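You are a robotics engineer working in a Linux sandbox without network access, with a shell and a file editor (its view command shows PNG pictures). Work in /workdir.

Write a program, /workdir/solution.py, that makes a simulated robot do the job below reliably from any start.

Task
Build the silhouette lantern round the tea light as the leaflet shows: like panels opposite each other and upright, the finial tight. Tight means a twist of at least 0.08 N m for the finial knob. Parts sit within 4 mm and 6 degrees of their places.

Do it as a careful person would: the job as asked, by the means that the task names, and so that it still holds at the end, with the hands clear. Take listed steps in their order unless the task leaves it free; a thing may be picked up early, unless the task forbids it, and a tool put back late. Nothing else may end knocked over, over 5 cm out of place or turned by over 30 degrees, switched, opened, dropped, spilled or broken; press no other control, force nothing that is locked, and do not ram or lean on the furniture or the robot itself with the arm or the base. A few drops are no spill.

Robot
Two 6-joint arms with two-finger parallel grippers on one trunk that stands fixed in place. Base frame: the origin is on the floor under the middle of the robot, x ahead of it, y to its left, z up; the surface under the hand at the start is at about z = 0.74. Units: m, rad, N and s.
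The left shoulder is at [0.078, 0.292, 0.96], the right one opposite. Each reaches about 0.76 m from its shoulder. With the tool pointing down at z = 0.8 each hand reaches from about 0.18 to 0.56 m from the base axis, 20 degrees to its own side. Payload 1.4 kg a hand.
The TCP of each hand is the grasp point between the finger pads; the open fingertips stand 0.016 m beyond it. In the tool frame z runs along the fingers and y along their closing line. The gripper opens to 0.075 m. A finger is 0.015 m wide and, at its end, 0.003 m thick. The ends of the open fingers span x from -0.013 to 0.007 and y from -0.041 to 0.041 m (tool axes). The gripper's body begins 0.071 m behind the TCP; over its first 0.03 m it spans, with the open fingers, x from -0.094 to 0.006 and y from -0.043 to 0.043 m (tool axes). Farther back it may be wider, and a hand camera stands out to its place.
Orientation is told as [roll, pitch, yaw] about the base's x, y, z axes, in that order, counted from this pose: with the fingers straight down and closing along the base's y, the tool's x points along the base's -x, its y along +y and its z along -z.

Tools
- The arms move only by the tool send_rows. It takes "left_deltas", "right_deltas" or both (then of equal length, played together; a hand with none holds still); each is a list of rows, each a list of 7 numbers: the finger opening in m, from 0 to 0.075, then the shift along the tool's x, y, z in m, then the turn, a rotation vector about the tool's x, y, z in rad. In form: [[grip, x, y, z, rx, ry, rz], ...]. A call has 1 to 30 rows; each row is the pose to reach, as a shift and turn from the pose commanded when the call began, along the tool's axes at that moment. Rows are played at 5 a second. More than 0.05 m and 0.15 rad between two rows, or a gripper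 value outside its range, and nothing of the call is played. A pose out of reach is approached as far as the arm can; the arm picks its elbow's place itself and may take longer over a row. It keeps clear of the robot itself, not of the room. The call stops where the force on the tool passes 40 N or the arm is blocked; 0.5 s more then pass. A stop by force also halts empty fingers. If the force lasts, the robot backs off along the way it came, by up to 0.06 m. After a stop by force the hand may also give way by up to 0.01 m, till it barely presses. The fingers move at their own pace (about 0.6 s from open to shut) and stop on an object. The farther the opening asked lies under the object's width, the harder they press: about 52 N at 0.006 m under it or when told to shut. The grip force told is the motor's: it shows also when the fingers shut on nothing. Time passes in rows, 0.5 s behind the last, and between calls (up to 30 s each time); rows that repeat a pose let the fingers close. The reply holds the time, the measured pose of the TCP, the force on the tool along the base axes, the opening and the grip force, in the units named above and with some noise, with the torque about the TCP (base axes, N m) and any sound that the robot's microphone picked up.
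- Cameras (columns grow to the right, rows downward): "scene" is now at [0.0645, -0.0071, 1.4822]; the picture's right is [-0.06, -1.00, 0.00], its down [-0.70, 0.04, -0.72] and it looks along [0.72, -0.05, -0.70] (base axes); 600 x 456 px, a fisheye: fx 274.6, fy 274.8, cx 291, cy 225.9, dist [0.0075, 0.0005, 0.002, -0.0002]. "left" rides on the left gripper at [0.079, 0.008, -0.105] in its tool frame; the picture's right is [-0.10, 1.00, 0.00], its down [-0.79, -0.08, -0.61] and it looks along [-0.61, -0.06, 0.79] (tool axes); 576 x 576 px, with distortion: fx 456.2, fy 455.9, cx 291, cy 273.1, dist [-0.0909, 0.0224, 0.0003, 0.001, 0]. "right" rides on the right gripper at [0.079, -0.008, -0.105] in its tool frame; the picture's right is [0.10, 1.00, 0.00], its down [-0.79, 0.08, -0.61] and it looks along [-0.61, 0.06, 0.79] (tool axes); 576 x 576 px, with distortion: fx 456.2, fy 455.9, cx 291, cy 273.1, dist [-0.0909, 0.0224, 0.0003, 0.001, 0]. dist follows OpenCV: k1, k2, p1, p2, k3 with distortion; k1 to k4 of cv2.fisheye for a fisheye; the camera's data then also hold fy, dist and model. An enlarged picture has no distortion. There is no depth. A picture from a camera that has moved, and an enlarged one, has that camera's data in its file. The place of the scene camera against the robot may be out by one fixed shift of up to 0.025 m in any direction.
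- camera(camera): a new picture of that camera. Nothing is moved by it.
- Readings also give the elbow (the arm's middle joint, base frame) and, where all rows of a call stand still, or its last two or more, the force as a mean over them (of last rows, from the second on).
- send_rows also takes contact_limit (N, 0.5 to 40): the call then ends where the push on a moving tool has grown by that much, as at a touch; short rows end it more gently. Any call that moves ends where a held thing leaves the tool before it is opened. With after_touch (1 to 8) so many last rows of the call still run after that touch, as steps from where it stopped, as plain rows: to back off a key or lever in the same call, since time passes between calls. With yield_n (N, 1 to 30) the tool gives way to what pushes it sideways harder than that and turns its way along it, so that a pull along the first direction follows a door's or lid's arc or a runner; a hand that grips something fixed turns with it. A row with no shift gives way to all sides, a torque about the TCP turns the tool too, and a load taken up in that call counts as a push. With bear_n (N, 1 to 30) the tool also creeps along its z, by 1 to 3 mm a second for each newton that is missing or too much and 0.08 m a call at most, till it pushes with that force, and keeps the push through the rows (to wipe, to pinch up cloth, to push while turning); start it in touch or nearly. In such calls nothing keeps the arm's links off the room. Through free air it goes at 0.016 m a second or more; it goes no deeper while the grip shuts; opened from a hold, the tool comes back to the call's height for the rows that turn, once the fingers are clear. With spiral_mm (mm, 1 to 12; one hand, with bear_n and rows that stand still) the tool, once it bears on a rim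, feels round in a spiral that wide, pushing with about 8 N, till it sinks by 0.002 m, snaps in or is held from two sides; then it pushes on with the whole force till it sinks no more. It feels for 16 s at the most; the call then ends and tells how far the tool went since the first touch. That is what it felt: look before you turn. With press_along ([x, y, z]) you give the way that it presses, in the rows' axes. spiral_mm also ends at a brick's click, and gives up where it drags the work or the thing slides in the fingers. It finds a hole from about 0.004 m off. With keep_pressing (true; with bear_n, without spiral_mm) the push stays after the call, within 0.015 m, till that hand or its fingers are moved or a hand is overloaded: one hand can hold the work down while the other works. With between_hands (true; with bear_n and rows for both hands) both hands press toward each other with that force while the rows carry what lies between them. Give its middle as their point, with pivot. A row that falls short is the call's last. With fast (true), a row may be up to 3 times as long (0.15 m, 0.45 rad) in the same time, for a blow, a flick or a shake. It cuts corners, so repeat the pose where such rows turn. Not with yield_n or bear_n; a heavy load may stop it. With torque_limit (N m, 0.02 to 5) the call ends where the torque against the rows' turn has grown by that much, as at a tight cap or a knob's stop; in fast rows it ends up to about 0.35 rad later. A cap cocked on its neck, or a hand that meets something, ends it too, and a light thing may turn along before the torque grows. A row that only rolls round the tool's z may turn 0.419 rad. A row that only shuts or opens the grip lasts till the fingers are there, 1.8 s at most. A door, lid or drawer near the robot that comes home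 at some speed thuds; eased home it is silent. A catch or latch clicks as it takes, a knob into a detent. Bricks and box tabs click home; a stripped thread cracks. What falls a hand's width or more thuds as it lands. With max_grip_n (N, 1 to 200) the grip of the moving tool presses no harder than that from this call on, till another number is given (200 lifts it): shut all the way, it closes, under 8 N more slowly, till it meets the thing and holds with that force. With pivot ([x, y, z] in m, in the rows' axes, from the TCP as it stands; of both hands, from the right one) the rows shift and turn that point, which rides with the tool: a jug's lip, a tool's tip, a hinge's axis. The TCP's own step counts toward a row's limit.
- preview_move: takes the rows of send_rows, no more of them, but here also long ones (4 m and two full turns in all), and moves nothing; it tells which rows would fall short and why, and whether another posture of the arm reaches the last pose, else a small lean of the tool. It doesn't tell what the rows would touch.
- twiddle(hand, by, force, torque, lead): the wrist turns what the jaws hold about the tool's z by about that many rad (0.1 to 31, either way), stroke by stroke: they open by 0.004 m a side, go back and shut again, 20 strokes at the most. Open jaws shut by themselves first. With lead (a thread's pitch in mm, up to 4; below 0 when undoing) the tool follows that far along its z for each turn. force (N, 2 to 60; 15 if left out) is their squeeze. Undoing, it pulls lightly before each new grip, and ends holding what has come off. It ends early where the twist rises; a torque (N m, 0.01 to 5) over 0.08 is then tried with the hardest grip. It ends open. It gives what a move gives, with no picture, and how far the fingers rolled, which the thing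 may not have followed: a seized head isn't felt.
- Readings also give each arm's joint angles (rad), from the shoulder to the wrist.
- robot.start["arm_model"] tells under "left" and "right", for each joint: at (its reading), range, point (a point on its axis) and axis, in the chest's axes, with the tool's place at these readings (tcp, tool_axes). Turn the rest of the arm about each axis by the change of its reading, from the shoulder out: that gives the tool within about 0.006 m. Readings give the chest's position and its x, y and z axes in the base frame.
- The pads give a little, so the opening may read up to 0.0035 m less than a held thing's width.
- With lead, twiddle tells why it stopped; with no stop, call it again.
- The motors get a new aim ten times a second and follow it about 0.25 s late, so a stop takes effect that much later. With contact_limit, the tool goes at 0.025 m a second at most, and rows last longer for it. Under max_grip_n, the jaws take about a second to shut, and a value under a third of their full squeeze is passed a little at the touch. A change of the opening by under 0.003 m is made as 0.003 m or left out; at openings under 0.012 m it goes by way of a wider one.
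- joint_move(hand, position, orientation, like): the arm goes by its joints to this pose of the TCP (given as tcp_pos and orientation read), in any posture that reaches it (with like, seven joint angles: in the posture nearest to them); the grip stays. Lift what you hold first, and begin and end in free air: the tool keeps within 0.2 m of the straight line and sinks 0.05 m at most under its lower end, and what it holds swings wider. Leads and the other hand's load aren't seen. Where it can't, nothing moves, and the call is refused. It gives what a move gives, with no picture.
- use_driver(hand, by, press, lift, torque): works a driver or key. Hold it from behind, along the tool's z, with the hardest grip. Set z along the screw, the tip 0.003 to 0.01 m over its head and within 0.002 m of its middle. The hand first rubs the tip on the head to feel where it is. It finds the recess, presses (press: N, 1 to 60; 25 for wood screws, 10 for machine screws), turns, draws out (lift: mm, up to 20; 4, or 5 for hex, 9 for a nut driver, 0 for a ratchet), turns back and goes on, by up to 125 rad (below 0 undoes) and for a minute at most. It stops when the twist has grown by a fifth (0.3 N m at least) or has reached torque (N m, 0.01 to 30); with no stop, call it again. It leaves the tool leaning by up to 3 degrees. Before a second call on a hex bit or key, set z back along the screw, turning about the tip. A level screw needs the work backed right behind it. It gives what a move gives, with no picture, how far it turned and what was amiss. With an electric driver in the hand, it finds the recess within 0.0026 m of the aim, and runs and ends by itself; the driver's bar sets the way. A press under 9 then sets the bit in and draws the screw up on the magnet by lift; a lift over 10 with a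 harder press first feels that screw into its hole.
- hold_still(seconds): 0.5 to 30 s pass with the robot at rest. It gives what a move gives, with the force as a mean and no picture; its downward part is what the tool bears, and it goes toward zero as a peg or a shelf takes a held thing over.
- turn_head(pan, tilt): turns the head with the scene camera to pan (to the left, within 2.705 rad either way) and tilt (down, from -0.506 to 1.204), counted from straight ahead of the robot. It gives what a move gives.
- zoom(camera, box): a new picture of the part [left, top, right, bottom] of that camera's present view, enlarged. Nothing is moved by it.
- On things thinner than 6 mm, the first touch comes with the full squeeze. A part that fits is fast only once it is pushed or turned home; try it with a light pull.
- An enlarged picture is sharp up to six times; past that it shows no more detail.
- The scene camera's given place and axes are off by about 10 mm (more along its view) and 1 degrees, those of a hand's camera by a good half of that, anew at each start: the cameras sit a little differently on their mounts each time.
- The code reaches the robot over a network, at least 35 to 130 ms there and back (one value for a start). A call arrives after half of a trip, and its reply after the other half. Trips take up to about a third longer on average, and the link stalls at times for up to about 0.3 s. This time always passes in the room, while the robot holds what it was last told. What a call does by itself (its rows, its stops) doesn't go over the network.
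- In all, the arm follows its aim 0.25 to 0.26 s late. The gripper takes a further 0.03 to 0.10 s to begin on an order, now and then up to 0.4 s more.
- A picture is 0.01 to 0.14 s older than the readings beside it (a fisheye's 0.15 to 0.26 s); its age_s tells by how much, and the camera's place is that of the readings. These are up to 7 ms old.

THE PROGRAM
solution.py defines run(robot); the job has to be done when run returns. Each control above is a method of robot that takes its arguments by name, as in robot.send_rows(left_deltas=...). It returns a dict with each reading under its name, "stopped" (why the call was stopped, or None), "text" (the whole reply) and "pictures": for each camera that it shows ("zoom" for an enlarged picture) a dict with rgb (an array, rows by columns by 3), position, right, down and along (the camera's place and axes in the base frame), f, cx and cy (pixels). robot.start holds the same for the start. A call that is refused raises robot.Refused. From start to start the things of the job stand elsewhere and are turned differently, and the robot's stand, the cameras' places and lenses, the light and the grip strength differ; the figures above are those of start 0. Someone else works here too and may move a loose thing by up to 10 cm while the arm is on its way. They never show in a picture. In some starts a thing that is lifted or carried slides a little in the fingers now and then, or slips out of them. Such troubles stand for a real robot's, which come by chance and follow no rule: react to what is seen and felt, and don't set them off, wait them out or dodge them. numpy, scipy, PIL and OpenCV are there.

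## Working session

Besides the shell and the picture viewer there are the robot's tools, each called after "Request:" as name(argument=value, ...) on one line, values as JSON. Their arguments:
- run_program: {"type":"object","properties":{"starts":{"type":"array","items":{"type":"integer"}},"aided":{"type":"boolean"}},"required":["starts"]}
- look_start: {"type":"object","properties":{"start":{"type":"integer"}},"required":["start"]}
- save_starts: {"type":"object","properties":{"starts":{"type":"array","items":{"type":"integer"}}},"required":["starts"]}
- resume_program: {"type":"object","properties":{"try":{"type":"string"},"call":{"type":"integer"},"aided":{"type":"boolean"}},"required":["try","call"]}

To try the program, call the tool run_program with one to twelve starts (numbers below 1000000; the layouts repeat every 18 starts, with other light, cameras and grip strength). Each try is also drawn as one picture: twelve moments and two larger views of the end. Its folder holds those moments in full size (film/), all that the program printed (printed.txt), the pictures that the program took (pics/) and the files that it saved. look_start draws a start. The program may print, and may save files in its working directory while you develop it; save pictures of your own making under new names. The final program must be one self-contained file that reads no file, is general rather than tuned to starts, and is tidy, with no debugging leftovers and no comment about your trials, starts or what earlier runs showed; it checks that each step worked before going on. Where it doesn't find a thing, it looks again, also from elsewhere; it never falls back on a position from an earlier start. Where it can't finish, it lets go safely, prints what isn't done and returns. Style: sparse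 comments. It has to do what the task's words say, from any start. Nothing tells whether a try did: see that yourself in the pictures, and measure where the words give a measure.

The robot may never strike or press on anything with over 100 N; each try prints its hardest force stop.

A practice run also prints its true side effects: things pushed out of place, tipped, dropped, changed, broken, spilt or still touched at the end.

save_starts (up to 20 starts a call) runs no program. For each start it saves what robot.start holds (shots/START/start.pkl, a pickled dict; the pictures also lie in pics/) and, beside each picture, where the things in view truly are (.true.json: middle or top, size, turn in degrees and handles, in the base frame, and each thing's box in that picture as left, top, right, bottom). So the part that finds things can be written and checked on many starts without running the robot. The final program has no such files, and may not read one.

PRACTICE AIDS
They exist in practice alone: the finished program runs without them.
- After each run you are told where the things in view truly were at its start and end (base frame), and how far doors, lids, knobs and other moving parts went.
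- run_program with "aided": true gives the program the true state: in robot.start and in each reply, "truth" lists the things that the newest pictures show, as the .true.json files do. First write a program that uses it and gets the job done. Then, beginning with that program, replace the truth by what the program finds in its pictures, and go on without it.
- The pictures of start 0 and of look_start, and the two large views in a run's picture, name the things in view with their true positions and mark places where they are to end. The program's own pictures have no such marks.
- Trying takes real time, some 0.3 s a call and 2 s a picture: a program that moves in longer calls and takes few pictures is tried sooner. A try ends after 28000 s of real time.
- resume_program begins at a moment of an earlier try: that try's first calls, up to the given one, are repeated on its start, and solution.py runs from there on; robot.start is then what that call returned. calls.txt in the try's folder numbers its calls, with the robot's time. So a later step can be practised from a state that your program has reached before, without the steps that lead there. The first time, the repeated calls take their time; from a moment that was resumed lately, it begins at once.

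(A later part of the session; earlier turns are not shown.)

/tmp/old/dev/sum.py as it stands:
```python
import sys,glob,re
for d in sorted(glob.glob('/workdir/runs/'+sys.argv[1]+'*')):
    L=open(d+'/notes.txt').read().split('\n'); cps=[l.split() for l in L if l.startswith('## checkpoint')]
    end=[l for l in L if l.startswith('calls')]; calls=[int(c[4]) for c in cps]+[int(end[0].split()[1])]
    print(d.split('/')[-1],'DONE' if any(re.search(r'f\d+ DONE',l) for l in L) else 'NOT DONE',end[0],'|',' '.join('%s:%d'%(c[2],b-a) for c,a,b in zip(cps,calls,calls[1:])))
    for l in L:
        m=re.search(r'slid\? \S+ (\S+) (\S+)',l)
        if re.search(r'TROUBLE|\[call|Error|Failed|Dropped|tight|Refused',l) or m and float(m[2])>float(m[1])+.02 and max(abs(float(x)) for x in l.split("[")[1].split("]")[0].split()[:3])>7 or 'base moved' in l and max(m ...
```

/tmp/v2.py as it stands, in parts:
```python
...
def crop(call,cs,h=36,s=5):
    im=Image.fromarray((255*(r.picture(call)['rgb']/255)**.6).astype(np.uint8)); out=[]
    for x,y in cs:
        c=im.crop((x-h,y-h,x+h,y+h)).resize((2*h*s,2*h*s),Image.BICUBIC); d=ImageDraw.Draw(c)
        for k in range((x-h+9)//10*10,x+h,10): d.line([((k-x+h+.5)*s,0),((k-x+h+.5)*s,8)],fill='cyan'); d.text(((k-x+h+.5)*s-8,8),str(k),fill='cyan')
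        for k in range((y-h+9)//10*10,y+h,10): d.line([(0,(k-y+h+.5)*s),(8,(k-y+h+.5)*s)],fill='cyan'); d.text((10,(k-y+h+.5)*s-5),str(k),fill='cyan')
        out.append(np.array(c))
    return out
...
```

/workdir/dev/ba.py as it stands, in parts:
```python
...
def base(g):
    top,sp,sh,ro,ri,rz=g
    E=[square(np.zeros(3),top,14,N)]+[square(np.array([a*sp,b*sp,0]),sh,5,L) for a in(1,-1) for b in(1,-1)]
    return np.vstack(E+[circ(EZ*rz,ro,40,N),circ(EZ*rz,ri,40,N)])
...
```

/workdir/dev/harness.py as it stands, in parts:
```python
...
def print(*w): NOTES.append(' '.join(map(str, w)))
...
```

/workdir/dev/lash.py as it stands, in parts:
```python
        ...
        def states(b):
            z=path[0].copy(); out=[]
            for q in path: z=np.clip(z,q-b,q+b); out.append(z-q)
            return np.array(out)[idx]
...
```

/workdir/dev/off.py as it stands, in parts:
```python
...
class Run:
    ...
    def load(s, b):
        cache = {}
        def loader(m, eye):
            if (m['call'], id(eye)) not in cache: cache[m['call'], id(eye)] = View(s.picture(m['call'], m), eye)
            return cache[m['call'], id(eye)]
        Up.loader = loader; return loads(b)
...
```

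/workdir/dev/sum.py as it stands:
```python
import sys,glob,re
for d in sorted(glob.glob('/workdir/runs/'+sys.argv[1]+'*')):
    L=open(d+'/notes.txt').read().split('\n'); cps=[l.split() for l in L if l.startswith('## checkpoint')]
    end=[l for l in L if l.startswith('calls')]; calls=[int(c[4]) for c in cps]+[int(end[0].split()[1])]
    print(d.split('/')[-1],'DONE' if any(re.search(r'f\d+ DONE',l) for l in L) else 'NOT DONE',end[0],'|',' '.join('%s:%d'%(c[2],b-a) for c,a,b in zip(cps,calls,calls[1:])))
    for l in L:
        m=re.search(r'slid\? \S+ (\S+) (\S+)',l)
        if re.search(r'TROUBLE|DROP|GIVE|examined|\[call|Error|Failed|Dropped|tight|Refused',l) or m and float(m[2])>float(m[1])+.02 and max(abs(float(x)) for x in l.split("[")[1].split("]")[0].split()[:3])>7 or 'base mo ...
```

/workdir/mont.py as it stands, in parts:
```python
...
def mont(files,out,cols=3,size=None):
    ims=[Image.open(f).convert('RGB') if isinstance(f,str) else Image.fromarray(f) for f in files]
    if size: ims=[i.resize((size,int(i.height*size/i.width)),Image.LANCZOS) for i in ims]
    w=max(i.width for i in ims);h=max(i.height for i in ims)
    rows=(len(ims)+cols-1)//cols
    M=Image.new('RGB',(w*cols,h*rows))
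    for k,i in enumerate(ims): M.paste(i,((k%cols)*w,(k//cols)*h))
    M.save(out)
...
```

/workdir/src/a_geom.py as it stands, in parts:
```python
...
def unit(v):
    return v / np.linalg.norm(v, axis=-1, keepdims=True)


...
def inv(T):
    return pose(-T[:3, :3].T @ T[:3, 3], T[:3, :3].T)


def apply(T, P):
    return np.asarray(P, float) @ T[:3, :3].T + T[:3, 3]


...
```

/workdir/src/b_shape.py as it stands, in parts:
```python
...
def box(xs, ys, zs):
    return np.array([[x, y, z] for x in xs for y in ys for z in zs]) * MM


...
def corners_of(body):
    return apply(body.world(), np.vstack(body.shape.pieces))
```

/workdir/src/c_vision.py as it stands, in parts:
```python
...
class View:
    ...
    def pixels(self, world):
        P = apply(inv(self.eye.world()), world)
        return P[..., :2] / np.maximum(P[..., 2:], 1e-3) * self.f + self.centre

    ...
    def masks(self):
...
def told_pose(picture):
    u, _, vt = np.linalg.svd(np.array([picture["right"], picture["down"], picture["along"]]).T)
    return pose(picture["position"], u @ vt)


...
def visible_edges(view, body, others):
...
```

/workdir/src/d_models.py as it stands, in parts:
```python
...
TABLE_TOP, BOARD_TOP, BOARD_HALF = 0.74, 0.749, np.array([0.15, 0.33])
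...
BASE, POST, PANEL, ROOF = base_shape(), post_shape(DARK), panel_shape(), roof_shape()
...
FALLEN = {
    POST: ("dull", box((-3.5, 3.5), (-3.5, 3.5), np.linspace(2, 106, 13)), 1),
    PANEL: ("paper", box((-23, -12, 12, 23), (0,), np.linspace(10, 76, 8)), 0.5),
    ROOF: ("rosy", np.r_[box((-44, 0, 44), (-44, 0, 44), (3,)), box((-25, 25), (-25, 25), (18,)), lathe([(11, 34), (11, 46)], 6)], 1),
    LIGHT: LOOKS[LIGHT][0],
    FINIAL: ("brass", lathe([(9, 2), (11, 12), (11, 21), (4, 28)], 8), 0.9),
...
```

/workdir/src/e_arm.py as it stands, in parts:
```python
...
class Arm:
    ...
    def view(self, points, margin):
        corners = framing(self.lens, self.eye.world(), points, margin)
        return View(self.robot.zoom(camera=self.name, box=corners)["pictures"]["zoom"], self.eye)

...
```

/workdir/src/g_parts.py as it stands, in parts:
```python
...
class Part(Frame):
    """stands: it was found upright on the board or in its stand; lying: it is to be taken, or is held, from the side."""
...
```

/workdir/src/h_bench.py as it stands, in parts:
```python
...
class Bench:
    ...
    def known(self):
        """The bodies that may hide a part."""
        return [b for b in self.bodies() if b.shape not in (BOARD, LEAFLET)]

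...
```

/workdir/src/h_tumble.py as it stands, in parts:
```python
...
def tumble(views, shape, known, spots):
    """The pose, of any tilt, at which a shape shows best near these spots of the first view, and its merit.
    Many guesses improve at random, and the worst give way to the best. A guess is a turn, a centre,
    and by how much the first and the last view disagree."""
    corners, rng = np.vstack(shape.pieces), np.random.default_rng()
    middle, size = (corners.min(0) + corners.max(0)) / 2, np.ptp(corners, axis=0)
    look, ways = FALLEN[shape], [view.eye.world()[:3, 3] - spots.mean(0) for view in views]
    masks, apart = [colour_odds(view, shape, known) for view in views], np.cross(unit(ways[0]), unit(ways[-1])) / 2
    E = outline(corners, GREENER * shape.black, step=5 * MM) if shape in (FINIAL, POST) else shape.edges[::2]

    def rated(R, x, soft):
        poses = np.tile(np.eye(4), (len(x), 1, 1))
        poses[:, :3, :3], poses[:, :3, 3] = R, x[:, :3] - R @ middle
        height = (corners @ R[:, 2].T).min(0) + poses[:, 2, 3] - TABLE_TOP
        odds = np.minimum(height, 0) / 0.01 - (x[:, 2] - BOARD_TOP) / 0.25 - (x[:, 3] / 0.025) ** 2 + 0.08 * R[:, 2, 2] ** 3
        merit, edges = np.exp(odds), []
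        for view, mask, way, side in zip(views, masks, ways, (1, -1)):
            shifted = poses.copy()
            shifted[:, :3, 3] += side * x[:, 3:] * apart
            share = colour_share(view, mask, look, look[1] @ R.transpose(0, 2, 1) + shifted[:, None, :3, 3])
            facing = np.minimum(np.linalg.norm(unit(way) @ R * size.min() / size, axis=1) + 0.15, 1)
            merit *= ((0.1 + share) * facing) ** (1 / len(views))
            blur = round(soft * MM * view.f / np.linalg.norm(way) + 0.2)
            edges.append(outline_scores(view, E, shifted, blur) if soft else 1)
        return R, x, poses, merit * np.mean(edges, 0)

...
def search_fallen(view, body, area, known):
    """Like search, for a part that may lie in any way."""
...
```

Request:
run_program(starts=[206,207,208,209,210,211])

```text
start 206: the program ran to its end; ended at 1059 s after 616 calls; force stops 0; side effects: none; picture: runs/042_start206/film.png
truly, at the start (base frame, m): battery tea light middle [0.336, 0.246, 0.766], turned 131.0 degrees; corner post middle [0.427, 0.248, 0.803], turned -90.0 degrees; corner post middle [0.427, 0.203, 0.803], turned -90.0 degrees; corner post middle [0.427, 0.158, 0.803], turned -90.0 degrees; corner post middle [0.427, 0.113, 0.803], turned -90.0 degrees; fir tree panel middle [0.455, -0.17, 0.792], turned -90.0 degrees; butterfly panel middle [0.455, -0.27, 0.792], turned -90.0 degrees; fir tree panel middle [0.365, -0.27, 0.792], turned -90.0 degrees; butterfly panel middle [0.365, -0.17, 0.792], turned -90.0 degrees; lantern roof middle [0.267, -0.21, 0.776], turned -90.0 degrees; finial knob middle [0.241, -0.024, 0.764], turned -84.0 degrees; lantern base middle [0.372, -0.02, 0.765], turned -90.0 degrees; green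 job board middle [0.342, -0.02, 0.756], turned -90.0 degrees; lantern leaflet middle [0.635, -0.052, 0.873], turned -96.0 degrees
truly, at the end (base frame, m): battery tea light middle [0.372, -0.021, 0.792], turned 71.0 degrees; corner post middle [0.408, -0.056, 0.809], turned 0.0 degrees; corner post middle [0.408, 0.016, 0.809], turned 89.0 degrees; corner post middle [0.336, -0.056, 0.809], turned 180.0 degrees; corner post middle [0.336, 0.016, 0.809], turned 180.0 degrees; fir tree panel middle [0.336, -0.019, 0.818], turned -91.0 degrees; lantern roof middle [0.372, -0.02, 0.883], turned -180.0 degrees; finial knob middle [0.372, -0.02, 0.92], turned -118.0 degrees; pendant box middle [0.372, -0.71, 0.749], turned -86.0 degrees; wax tin middle [0.462, -0.71, 0.748], turned -90.0 degrees
 614 f346 DONE 1047.0

start 207: the program ran to its end; ended at 1176 s after 685 calls; force stops 0; side effects: none; picture: runs/042_start207/film.png
truly, at the start (base frame, m): battery tea light middle [0.277, 0.203, 0.766], turned -79.0 degrees; corner post middle [0.427, 0.298, 0.803], turned -90.0 degrees; corner post middle [0.427, 0.253, 0.803], turned -90.0 degrees; corner post middle [0.427, 0.208, 0.803], turned -90.0 degrees; corner post middle [0.427, 0.163, 0.803], turned -90.0 degrees; fir tree panel middle [0.455, -0.12, 0.792], turned -90.0 degrees; butterfly panel middle [0.455, -0.22, 0.792], turned -90.0 degrees; fir tree panel middle [0.365, -0.22, 0.792], turned -90.0 degrees; butterfly panel middle [0.365, -0.12, 0.792], turned -90.0 degrees; lantern roof middle [0.269, -0.174, 0.776], turned 165.0 degrees; finial knob middle [0.311, 0.129, 0.764], turned -39.0 degrees; pendant box middle [0.372, -0.66, 0.749], turned -86.0 degrees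; wax tin middle [0.462, -0.66, 0.748], turned -90.0 degrees
truly, at the end (base frame, m): battery tea light middle [0.372, 0.03, 0.792], turned 176.0 degrees; corner post middle [0.408, -0.006, 0.809], turned 179.0 degrees; corner post middle [0.408, 0.066, 0.809], turned 179.0 degrees; corner post middle [0.336, -0.006, 0.809], turned 90.0 degrees; corner post middle [0.336, 0.066, 0.809], turned 180.0 degrees; fir tree panel middle [0.335, 0.031, 0.818], turned -90.0 degrees; butterfly panel middle [0.371, -0.006, 0.818], turned 179.0 degrees; lantern roof middle [0.372, 0.031, 0.883], turned 90.0 degrees; finial knob middle [0.372, 0.031, 0.92], turned 76.0 degrees; pendant box middle [0.372, -0.66, 0.749], turned -86.0 degrees; wax tin middle [0.462, -0.66, 0.748], turned -90.0 degrees
 683 f436 DONE 1163.4

start 208: the program ran to its end; ended at 1116 s after 628 calls; force stops 0; side effects: none; picture: runs/042_start208/film.png
truly, at the start (base frame, m): battery tea light middle [0.339, 0.11, 0.766], turned -162.0 degrees; corner post middle [0.527, 0.198, 0.803], turned -90.0 degrees; corner post middle [0.527, 0.153, 0.803], turned -90.0 degrees; corner post middle [0.527, 0.108, 0.803], turned -90.0 degrees; corner post middle [0.527, 0.063, 0.803], turned -90.0 degrees; fir tree panel middle [0.555, -0.22, 0.792], turned -90.0 degrees; butterfly panel middle [0.555, -0.32, 0.792], turned -90.0 degrees; fir tree panel middle [0.465, -0.32, 0.792], turned -90.0 degrees; butterfly panel middle [0.465, -0.22, 0.792], turned -90.0 degrees; lantern roof middle [0.392, -0.297, 0.776], turned 95.0 degrees; finial knob middle [0.58, 0.245, 0.764], turned -133.0 degrees; pendant box middle [0.472, -0.76, 0.749], turned -86.0 degrees
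truly, at the end (base frame, m): corner post middle [0.508, -0.106, 0.809], turned -90.0 degrees; corner post middle [0.508, -0.033, 0.809], turned -91.0 degrees; corner post middle [0.436, -0.106, 0.809], turned 179.0 degrees; corner post middle [0.436, -0.033, 0.809], turned -91.0 degrees; fir tree panel middle [0.436, -0.069, 0.818], turned 89.0 degrees; butterfly panel middle [0.472, -0.105, 0.818], turned 180.0 degrees; lantern roof middle [0.473, -0.07, 0.883], turned 90.0 degrees; finial knob middle [0.473, -0.07, 0.92], turned -139.0 degrees
 626 f406 DONE 1105.8

start 209: the program ran to its end; ended at 1195 s after 654 calls; force stops 0; side effects: none; picture: runs/042_start209/film.png
truly, at the start (base frame, m): battery tea light middle [0.287, 0.045, 0.766], turned 170.0 degrees; corner post middle [0.477, 0.198, 0.803], turned -90.0 degrees; corner post middle [0.477, 0.153, 0.803], turned -90.0 degrees; corner post middle [0.477, 0.108, 0.803], turned -90.0 degrees; corner post middle [0.477, 0.063, 0.803], turned -90.0 degrees; fir tree panel middle [0.505, -0.22, 0.792], turned -90.0 degrees; butterfly panel middle [0.505, -0.32, 0.792], turned -90.0 degrees; fir tree panel middle [0.415, -0.32, 0.792], turned -90.0 degrees; butterfly panel middle [0.415, -0.22, 0.792], turned -90.0 degrees; lantern roof middle [0.325, -0.348, 0.776], turned -86.0 degrees; lantern base middle [0.422, -0.07, 0.765], turned -90.0 degrees; green job board middle [0.392, -0.07, 0.756], turned -90.0 degrees; lantern leaflet middle [0.693, -0.075, 0.873], turned -85.0 degrees
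truly, at the end (base frame, m): corner post middle [0.458, -0.105, 0.809], turned 180.0 degrees; corner post middle [0.458, -0.033, 0.809], turned 0.0 degrees; corner post middle [0.386, -0.106, 0.809], turned -90.0 degrees; corner post middle [0.385, -0.033, 0.809], turned 0.0 degrees; fir tree panel middle [0.386, -0.069, 0.818], turned -90.0 degrees; butterfly panel middle [0.421, -0.106, 0.818], turned 180.0 degrees; lantern roof middle [0.422, -0.069, 0.883], turned 91.0 degrees; finial knob middle [0.422, -0.069, 0.92], turned 16.0 degrees
 652 f367 DONE 1184.4

start 210: the program ran to its end; ended at 1126 s after 653 calls; force stops 0; side effects: none; picture: runs/042_start210/film.png
truly, at the start (base frame, m): battery tea light middle [0.373, -0.018, 0.766], turned 40.0 degrees; corner post middle [0.527, 0.197, 0.803], turned -90.0 degrees; corner post middle [0.527, 0.152, 0.803], turned -90.0 degrees; corner post middle [0.527, 0.107, 0.803], turned -90.0 degrees; corner post middle [0.527, 0.062, 0.803], turned -90.0 degrees; fir tree panel middle [0.555, -0.22, 0.792], turned -90.0 degrees; fir tree panel middle [0.465, -0.32, 0.792], turned -90.0 degrees; butterfly panel middle [0.465, -0.22, 0.792], turned -90.0 degrees; lantern roof middle [0.389, -0.232, 0.776], turned -16.0 degrees; finial knob middle [0.48, 0.051, 0.764], turned -51.0 degrees; lantern base middle [0.472, -0.07, 0.765], turned -90.0 degrees; green job board middle [0.442, -0.07, 0.756], turned -90.0 degrees
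truly, at the end (base frame, m): corner post middle [0.508, -0.106, 0.809], turned -90.0 degrees; corner post middle [0.508, -0.033, 0.809], turned -91.0 degrees; corner post middle [0.436, -0.106, 0.809], turned 180.0 degrees; corner post middle [0.436, -0.033, 0.809], turned -91.0 degrees; fir tree panel middle [0.435, -0.069, 0.818], turned 90.0 degrees; butterfly panel middle [0.471, -0.105, 0.818], turned -180.0 degrees; lantern roof middle [0.471, -0.07, 0.883], turned 0.0 degrees; finial knob middle [0.471, -0.07, 0.92], turned 3.0 degrees
 651 f412 DONE 1115.2

start 211: the program ran to its end; ended at 1205 s after 688 calls; force stops 0; side effects: none; picture: runs/042_start211/film.png
truly, at the start (base frame, m): battery tea light middle [0.293, 0.006, 0.766], turned -14.0 degrees; corner post middle [0.477, 0.248, 0.803], turned -90.0 degrees; corner post middle [0.477, 0.203, 0.803], turned -90.0 degrees; corner post middle [0.477, 0.158, 0.803], turned -90.0 degrees; corner post middle [0.477, 0.113, 0.803], turned -90.0 degrees; fir tree panel middle [0.505, -0.17, 0.792], turned -90.0 degrees; butterfly panel middle [0.505, -0.27, 0.792], turned -90.0 degrees; fir tree panel middle [0.415, -0.27, 0.792], turned -90.0 degrees; butterfly panel middle [0.415, -0.17, 0.792], turned -90.0 degrees; lantern roof middle [0.317, -0.21, 0.776], turned -90.0 degrees; finial knob middle [0.431, 0.297, 0.764], turned -156.0 degrees; pendant box middle [0.422, -0.71, 0.749], turned -86.0 degrees; wax tin middle [0.512, -0.71, 0.748], turned -90.0 degrees
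truly, at the end (base frame, m): corner post middle [0.458, -0.056, 0.809], turned -1.0 degrees; corner post middle [0.458, 0.016, 0.809], turned 180.0 degrees; corner post middle [0.386, -0.056, 0.809], turned -90.0 degrees; corner post middle [0.386, 0.017, 0.809], turned -91.0 degrees; fir tree panel middle [0.386, -0.019, 0.818], turned -90.0 degrees; lantern roof middle [0.422, -0.019, 0.883], turned 89.0 degrees; finial knob middle [0.422, -0.019, 0.92], turned -161.0 degrees; pendant box middle [0.422, -0.71, 0.749], turned -86.0 degrees; wax tin middle [0.512, -0.71, 0.748], turned -90.0 degrees
 686 f413 DONE 1194.1
```

```bash
cd /workdir && python3 dev/sum.py 042 | cut -c1-260; grep -h -E "tight|TROUBLE" runs/042_*/notes.txt | cut -c1-160
```

```text
042_start206 DONE calls 616 cpu 167 fits 346 | 0:25 1:35 2:34 3:39 4:36 5:47 6:43 7:42 8:42 9:30 10:181
     603 f328 tight [0.   0.   0.21 0.26] 0.08
042_start207 DONE calls 685 cpu 193 fits 436 | 0:25 1:34 2:32 3:35 4:33 5:47 6:102 7:41 8:70 9:26 10:176
     672 f418 tight [0.   0.   0.2  0.35] 0.06
042_start208 DONE calls 628 cpu 176 fits 406 | 0:24 1:40 2:37 3:32 4:32 5:48 6:36 7:41 8:46 9:28 10:202
     615 f388 tight [0.   0.   0.3  0.33] 0.06
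042_start209 DONE calls 654 cpu 202 fits 367 | 0:26 1:40 2:34 3:40 4:30 5:52 6:18 6+:56 7:42 8:41 9:29 10:184
     288 f148 TROUBLE the panel isn't where it was
     308 f154 examined panel [np.float64(0.99), np.float64(0.94)] [   4.4 -251.1  -26. ] 0.99
     641 f355 tight [0.   0.   0.18 0.22 0.33] 0.07
042_start210 DONE calls 653 cpu 182 fits 412 | 0:27 1:38 2:40 3:39 4:36 5:53 6:49 7:42 8:37 9:31 10:199
     640 f394 tight [0.   0.   0.38 0.38] 0.08
042_start211 DONE calls 688 cpu 217 fits 413 | 0:17 0+:35 1:36 2:33 3:35 4:33 5:54 6:64 7:51 8:35 9:34 10:199
      65 f26 TROUBLE the tea light isn't where it was
      88 f31 examined tea light [np.float64(0.77), np.float64(0.7)] [-129.4  107.5  -25.7] 1.0
     675 f395 tight [0.   0.   0.12 0.1  0.22 0.21] 0.075
 603 f328 tight [0.   0.   0.21 0.26] 0.08
 672 f418 tight [0.   0.   0.2  0.35] 0.06
 615 f388 tight [0.   0.   0.3  0.33] 0.06
 288 f148 TROUBLE the panel isn't where it was
 641 f355 tight [0.   0.   0.18 0.22 0.33] 0.07
 640 f394 tight [0.   0.   0.38 0.38] 0.08
  65 f26 TROUBLE the tea light isn't where it was
 675 f395 tight [0.   0.   0.12 0.1  0.22 0.21] 0.075
```

View /workdir/runs/042_start210/film.png

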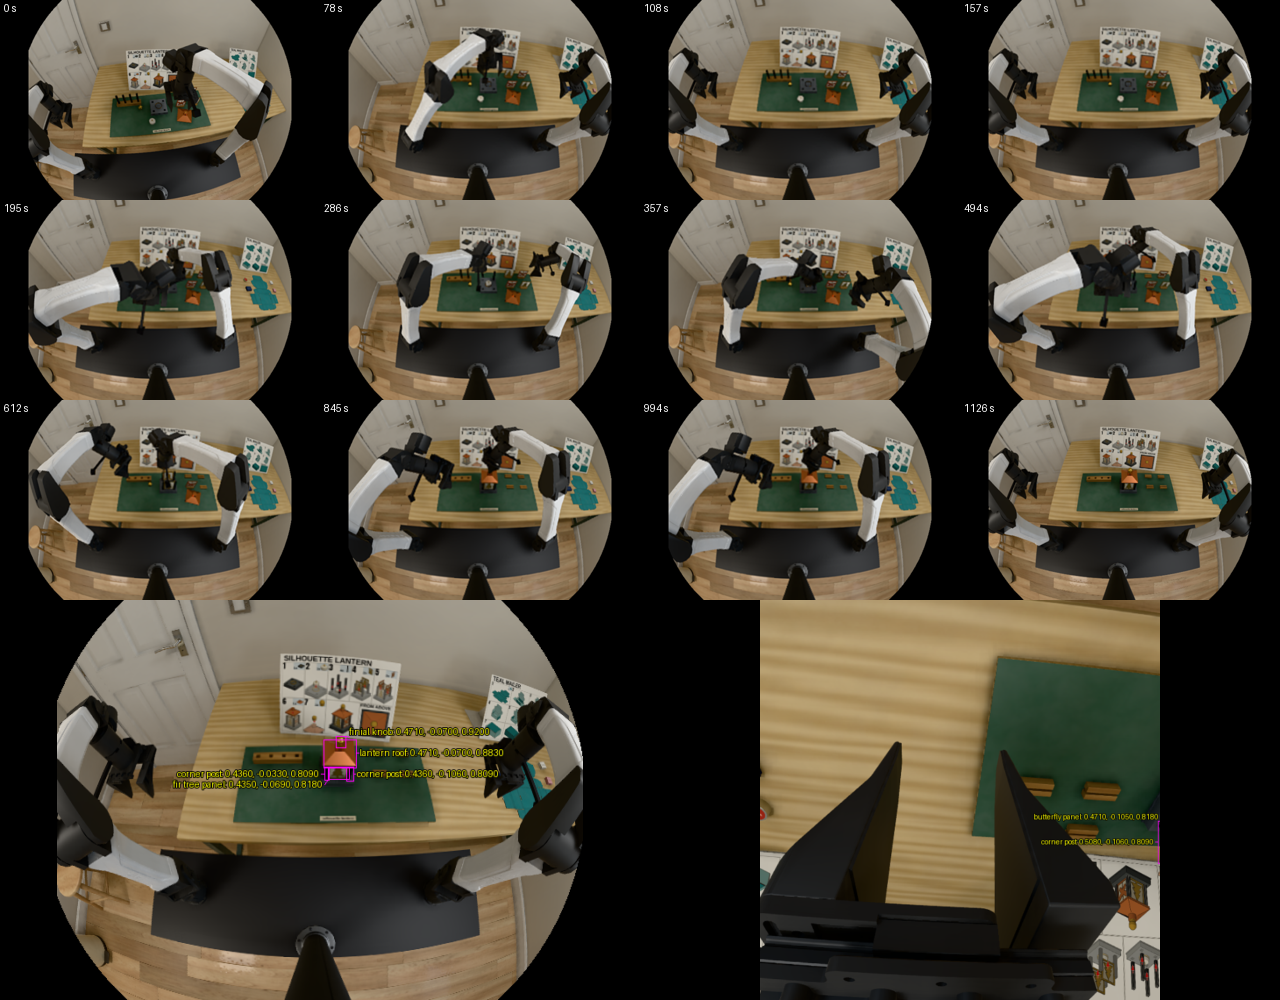

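```bash
cd /workdir; for d in runs/040_*; do echo $d $(grep -c . $d/notes.txt) $(grep -E "GIVE UP|DONE" $d/notes.txt | cut -c1-70); done; for d in runs/040_*; do grep -q "GIVE UP" $d/notes.txt && { echo == $d; sed -n '/DROPPED roof/,$p' $d/notes.txt | sed 's/np.float64//g; s/  */ /g' | cut -c1-130 | head -22; ls $d/pano* | tr '\n' ' ' | sed "s#$d/##g"; }; done
```

```text
runs/040_start100 483 1225 f926 GIVE UP the roof isn't to be seen
runs/040_start103 281 951 f505 DONE 1747.6
runs/040_start124 221 806 f493 DONE 1452.2
runs/040_start87 208 765 f407 DONE 1365.5
runs/040_start92 336 1037 f475 GIVE UP no way to take and place the roof
runs/040_start97 422 1184 f765 GIVE UP the roof isn't to be seen
== runs/040_start100
 551 f251 DROPPED roof 16 20
 553 f251 TROUBLE the roof has slipped out of the fingers
 570 f251 found base 0.43 [470.3 -64.4 775.1]
 570 f251 base moved [0. 0. 0. 0. 0. 0.]
 570 f251 found roof 0.43 [0. 0. 0.]
 570 f251 found finial 0.64 [574.5 253.8 749. ]
## checkpoint 9+ call 570 t 1080.7
 582 f251 found roof 0.43 [0. 0. 0.]
 582 f251 tumbled roof 0.24 [ 443. -243.8 794.7] 0.99
 588 f256 examined roof [(0.13), (0.14)] [ -8.6 -168.6 -33.7] 1.0
 588 f256 tumbled roof 0.2 [534.6 159.4 760.3] -0.98
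 595 f261 examined roof [(0.09), (0.2)] [ 55.4 243.3 31.7] -0.98
 597 f261 found roof 0.43 [0. 0. 0.]
 597 f261 tumbled roof 0.18 [531.4 91.8 763.7] -0.93
 597 f261 tumbled roof 0.18 [534.6 92.5 761.8] -0.94
 599 f271 found roof 0.43 [0. 0. 0.]
 599 f271 tumbled roof 0.22 [ 553.7 -211.8 757.6] -0.71
 605 f276 examined roof [(0.12), (0.15)] [ 55.6 -157.2 20.3] -0.75
 605 f276 tumbled roof 0.18 [ 484.6 -124.4 758.2] -0.73
 607 f286 found roof 0.43 [0. 0. 0.]
 607 f286 tumbled roof 0.1 [500.5 -73.4 807.2] -0.17
 607 f286 tumbled roof 0.09 [ 498.2 -122.7 792.6] -0.37
pano1005.png pano1016.png pano1064.png pano1075.png pano1122.png pano1133.png pano117.png pano1180.png pano1191.png pano12.png pano129.png pano161.png pano172.png pano374.png pano570.png pano582.png pano630.png pano641.png pano690.png pano701.png pano749.png pano760.png pano808.png pano820.png pano881.png pano892.png pano946.png pano957.png == runs/040_start92
 533 f283 DROPPED roof 15 22
 535 f283 TROUBLE the roof has slipped out of the fingers
 553 f283 found base 0.43 [481.5 34.1 775.1]
 553 f283 base moved [0. 0. 0. 0. 0. 0.]
 553 f283 found roof 0.43 [0. 0. 0.]
 553 f283 found finial 0.61 [497.7 249. 749. ]
## checkpoint 9+ call 553 t 1027.1
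 565 f283 found roof 0.43 [0. 0. 0.]
 565 f283 tumbled roof 0.59 [463.7 -44.3 759.9] -0.77
 572 f287 examined roof [(0.62), (0.79)] [-36.5 -86.1 16.7] -0.87
 572 f287 TROUBLE no way to take and place the roof
 585 f287 found base 0.43 [481.5 34.1 775.1]
 585 f287 base moved [0. 0. 0. 0. 0. 0.]
 585 f287 found roof 0.43 [0. 0. 0.]
 585 f287 found finial 0.6 [497.7 249.1 749. ]
## checkpoint 9++ call 585 t 1080.3
 596 f287 found roof 0.43 [0. 0. 0.]
 596 f287 tumbled roof 0.56 [468.2 -45.3 758.9] -0.77
 603 f291 examined roof [(0.61), (0.32)] [-35.7 -88.2 10.6] -0.78
 609 f295 examined roof [(0.61), (0.24)] [-37.9 -86.3 9.8] -0.8
 609 f295 TROUBLE no way to take and place the roof
 622 f295 found base 0.43 [481.5 34.1 775.1]
pano1013.png pano1024.png pano116.png pano12.png pano384.png pano553.png pano565.png pano585.png pano596.png pano622.png pano633.png pano659.png pano671.png pano697.png pano708.png pano760.png pano771.png pano831.png pano842.png pano862.png pano873.png pano916.png pano927.png pano947.png pano958.png == runs/040_start97
 564 f345 DROPPED roof 22 27
 566 f345 TROUBLE the roof has slipped out of the fingers
 583 f345 found base 0.43 [ 438.4 -120.2 775.1]
 583 f345 base moved [0. 0. 0. 0. 0. 0.]
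 583 f345 found roof 0.43 [0. 0. 0.]
 583 f345 found finial 0.63 [536.3 199.6 749. ]
## checkpoint 9+ call 583 t 998.9
 594 f345 found roof 0.43 [0. 0. 0.]
 594 f345 tumbled roof 0.28 [ 435.2 -270.7 787.4] 0.99
 600 f350 examined roof [(0.1), (0.23)] [ -5.6 -129. -16.7] 0.94
 600 f350 tumbled roof 0.2 [479.7 44.9 786.2] 1.0
 603 f350 found roof 0.43 [0. 0. 0.]
 603 f350 tumbled roof 0.21 [486.8 125.5 756.7] -0.93
 609 f356 examined roof [(0.21), (0.23)] [ 64.6 233.5 15.1] -0.91
 609 f356 tumbled roof 0.18 [502.6 5. 757. ] -0.84
 611 f358 found roof 0.43 [0. 0. 0.]
 611 f358 tumbled roof 0.2 [ 528.9 -366.9 757.3] -0.82
 611 f358 tumbled roof 0.2 [ 524.7 -360. 763.3] -0.78
 617 f364 examined roof [(0.2), (0.25)] [ 169.9 -238.7 -18.3] 0.97
 619 f374 found roof 0.43 [0. 0. 0.]
 619 f374 tumbled roof 0.17 [ 524.1 -276.6 757.1] -0.8
 619 f374 tumbled roof 0.17 [ 520.7 -247.8 763.3] -0.8
pano1008.png pano1019.png pano1075.png pano1086.png pano1130.png pano1142.png pano12.png pano583.png pano594.png pano643.png pano654.png pano704.png pano715.png pano734.png pano745.png pano75.png pano788.png pano800.png pano851.png pano862.png pano912.png pano923.png pano979.png pano990.png 
```

```bash
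cd /workdir && python3 - <<'E'
from PIL import Image
fs=['runs/040_start100/pano570.png','runs/040_start92/pano553.png','runs/040_start97/pano583.png']
ims=[Image.open(f) for f in fs]; print([i.size for i in ims])
w=ims[0].width; out=Image.new('RGB',(1300,3*460))
for k,i in enumerate(ims):
    c=i.crop((i.width//2-560,60,i.width//2+560,60+460*1120//1300+100)).resize((1040,460)); out.paste(c,(0,460*k))
out.crop((0,0,1040,1380)).save('/tmp/a.png')
E
```

```text
[(1996, 791), (1995, 789), (1996, 790)]
```

View /tmp/a.png

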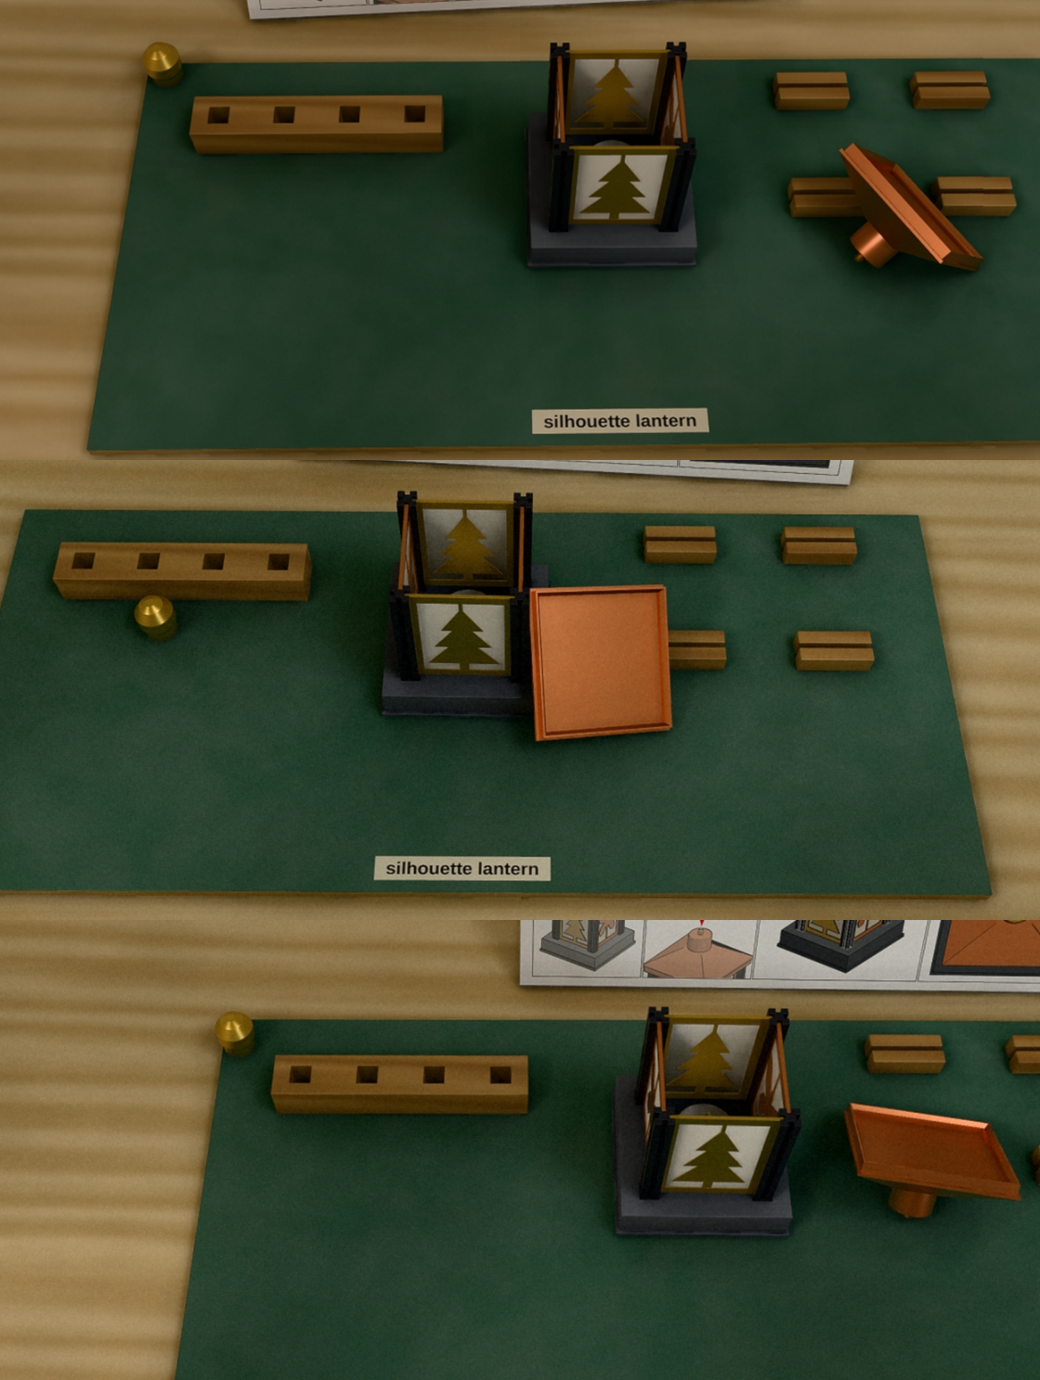

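```bash
cd /workdir && cat > dev/t21.py <<'E'
from dev.off import *
import re
def pano(r,n,job):
    rgb=np.array(Image.open('%s/pano%s.png'%(r.dir,n)).convert('RGB'))
    lens=[e[2]['pictures']['scene'] for e in r.log if e[0]=='camera' and 'scene' in e[2]['pictures']][-1]
    P=apply(inv(told_pose(lens)),box((150,720),(-540,540),(750,))); low=(P[:,:2]/P[:,2:]).min(0)
    return View(dict(lens,rgb=rgb,f=1250.,cx=-low[0]*1250,cy=-low[1]*1250),job.head)
CASES=[('040_start100',582),('040_start92',565),('040_start97',594)]
if __name__=='__main__':
    ims=[]
    for pat,n in CASES:
        r=Run(pat); job=r.load(r.states['9+'][1]); v=pano(r,n,job)
        x=v.rgb.copy(); x[v.masks['rosy']]=(0,0,255); x[v.masks['copper']]=(255,0,255); ims.append(x[::3,::3])
        if pat.endswith('92'):
            for i in (285,289):
                for w in r.load(r.fits[i])[0]:
                    x=w.rgb.copy(); x[w.masks['rosy']]=(0,0,255); x[w.masks['copper']]=(255,0,255); ims.append(np.hstack([w.rgb[::2,::2],x[::2,::2]]))
    mont(ims,'/tmp/a.png',2,None)
E
OMP_NUM_THREADS=1 PYTHONPATH=/workdir python3 dev/t21.py; cat mont.py
```

```text
import sys
from PIL import Image
def mont(files,out,cols=3,size=None):
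    ims=[Image.open(f).convert('RGB') if isinstance(f,str) else Image.fromarray(f) for f in files]
    if size: ims=[i.resize((size,int(i.height*size/i.width)),Image.LANCZOS) for i in ims]
    w=max(i.width for i in ims);h=max(i.height for i in ims)
    rows=(len(ims)+cols-1)//cols
    M=Image.new('RGB',(w*cols,h*rows))
    for k,i in enumerate(ims): M.paste(i,((k%cols)*w,(k//cols)*h))
    M.save(out)
if __name__=='__main__':
    mont(sys.argv[4:],sys.argv[1],int(sys.argv[2]),int(sys.argv[3]) or None)
```

View /tmp/a.png

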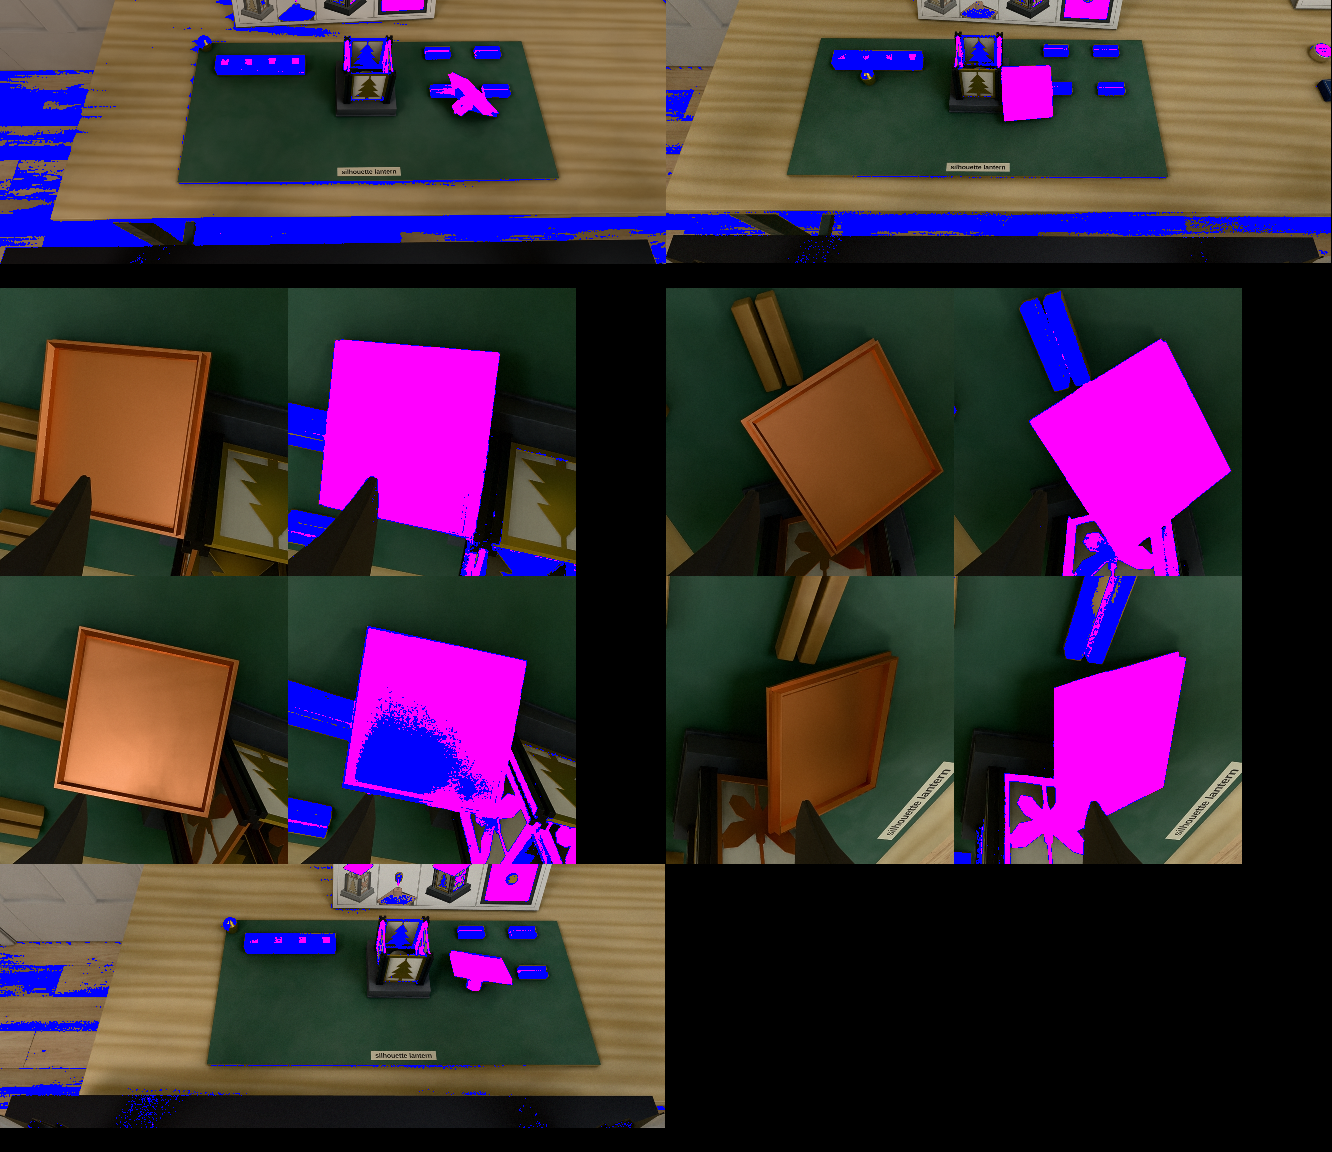

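```bash
cd /workdir && cat > dev/t22.py <<'E'
from dev.off import *
import dev.off as o, time
from dev.t21 import pano, CASES
np.set_printoptions(precision=0,suppress=True)
ims=[]; N=int(sys.argv[1])
for pat,n in CASES:
    r=Run(pat); job=r.load(r.states['9+'][1]); view=pano(r,n,job)
    if len(sys.argv)>2: exec(sys.argv[2])
    for k in range(N):
        out=[]; o.note=lambda *w: out.append(w); part=Part('roof',np.eye(4),False,True); t=time.time()
        ok=search_fallen(view,part,job.area,job.known())
        print(pat[-3:],ok,'%.2f'%out[0][2],(corners_of(part).mean(0)-job.base.T[:3,3])*1000,part.T[:3,2]*100,'low %.0f'%((corners_of(part)[:,2].min()-BOARD_TOP)*1000),'%.0fs'%(time.time()-t))
        E=visible_edges(view,part,[]); uv=view.pixels(apply(part.T,E[:,:3])); x=view.rgb.copy()
        for u,v in uv.astype(int): x[v-1:v+1,u-1:u+1]=(0,255,255)
        c=view.pixels(corners_of(part).mean(0)).astype(int); ims.append(x[max(c[1]-150,0):c[1]+150,c[0]-150:c[0]+150])
mont(ims,'/tmp/a.png',N,None)
E
OMP_NUM_THREADS=1 PYTHONPATH=/workdir python3 dev/t22.py 4 "view.masks['rosy']=0.6*view.masks['copper']+0.4*view.masks['rosy']"
```

```text
100 True 0.22 [ -28. -188.   14.] [  5. -19.  98.] low -9 5s
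100 True 0.23 [ -23. -183.   12.] [  8. -12.  99.] low -8 4s
100 True 0.22 [ -29. -180.   21.] [  8. -13.  99.] low 1 4s
100 True 0.23 [ -24. -181.   15.] [ 11. -10.  99.] low -6 4s
t92 True 0.56 [-16. -78. -10.] [ 62.  33. -71.] low -6 4s
t92 True 0.59 [-17. -79. -18.] [ 53.  31. -79.] low -9 4s
t92 True 0.56 [-21. -72. -14.] [ 41.  45. -80.] low -6 4s
t92 True 0.56 [ -24. -102.  -15.] [ 36. -49. -79.] low -7 4s
t97 True 0.25 [  -4. -151.   13.] [17. -1. 99.] low -7 4s
t97 True 0.26 [  -5. -149.   15.] [17. -4. 98.] low -5 4s
t97 True 0.27 [  -2. -152.   10.] [14.  0. 99.] low -9 4s
t97 True 0.27 [  -8. -150.   19.] [16. -8. 98.] low -3 4s
```

```bash
cd /workdir && cp -r src /tmp/src_v10 && cat > /tmp/e.py <<'E'
from dev.ed import *
p='src/h_tumble.py'
sub(p,'''            facing = np.minimum(np.linalg.norm(unit(way) @ R * size.min() / size, axis=1) + 0.15, 1)
''','''            facing = np.minimum(np.linalg.norm(unit(way) @ R * size.min() / size, axis=1) + 0.15, 1) if slim else 1
''')
sub(p,'''    look, ways = FALLEN[shape], [view''','''    slim, look = shape in (POST, PANEL), FALLEN[shape]
    ways = [view''')
E
PYTHONPATH=/workdir python3 /tmp/e.py; OMP_NUM_THREADS=1 PYTHONPATH=/workdir python3 dev/t22.py 4 "view.masks['rosy']=0.6*view.masks['copper']+0.4*view.masks['rosy']"
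```

```text
100 True 0.52 [ -44. -175.  -10.] [-38.  65. -66.] low -2 4s
100 True 0.54 [ -42. -176.  -14.] [-38.  64. -66.] low -6 4s
100 True 0.51 [ -45. -174.   -8.] [-37.  64. -67.] low 0 4s
100 True 0.51 [ -44. -176.  -10.] [-38.  62. -68.] low -2 4s
t92 True 0.57 [-19. -77. -10.] [ 59.  36. -73.] low -5 4s
t92 True 0.58 [-17. -78. -16.] [ 56.  32. -76.] low -7 3s
t92 True 0.58 [-21. -78. -18.] [ 42.  33. -85.] low -9 3s
t92 True 0.58 [-17. -79. -17.] [ 57.  31. -76.] low -8 3s
t97 True 0.50 [ -29. -139.  -18.] [-53.   7. -85.] low -9 4s
t97 True 0.51 [ -33. -135.  -10.] [-53.   9. -85.] low -0 4s
t97 True 0.53 [ -29. -139.  -16.] [-51.   8. -85.] low -6 4s
t97 True 0.52 [ -30. -137.  -15.] [-52.   9. -85.] low -5 4s
```

```bash
cd /workdir && OMP_NUM_THREADS=1 PYTHONPATH=/workdir python3 dev/t22.py 4
```

```text
100 True 0.56 [ -42. -177.  -15.] [-39.  64. -66.] low -7 4s
100 True 0.57 [ -41. -178.  -17.] [-39.  63. -67.] low -8 4s
100 True 0.54 [ -43. -176.  -13.] [-38.  63. -68.] low -5 4s
100 True 0.53 [ -40. -177.  -16.] [-37.  65. -67.] low -8 4s
t92 True 0.57 [-18. -80. -18.] [ 51.  30. -81.] low -9 4s
t92 True 0.59 [-17. -79. -17.] [ 55.  31. -77.] low -8 3s
t92 True 0.57 [-23. -78. -15.] [ 39.  34. -85.] low -5 3s
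t92 True 0.56 [-23. -78. -10.] [ 43.  34. -83.] low -1 3s
t97 True 0.55 [ -29. -138.  -16.] [-52.   9. -85.] low -6 4s
t97 True 0.55 [ -31. -137.  -13.] [-51.   8. -85.] low -3 4s
t97 True 0.53 [ -34. -135.   -7.] [-52.   8. -85.] low 2 4s
t97 True 0.56 [ -28. -138.  -18.] [-51.  10. -85.] low -9 4s
```

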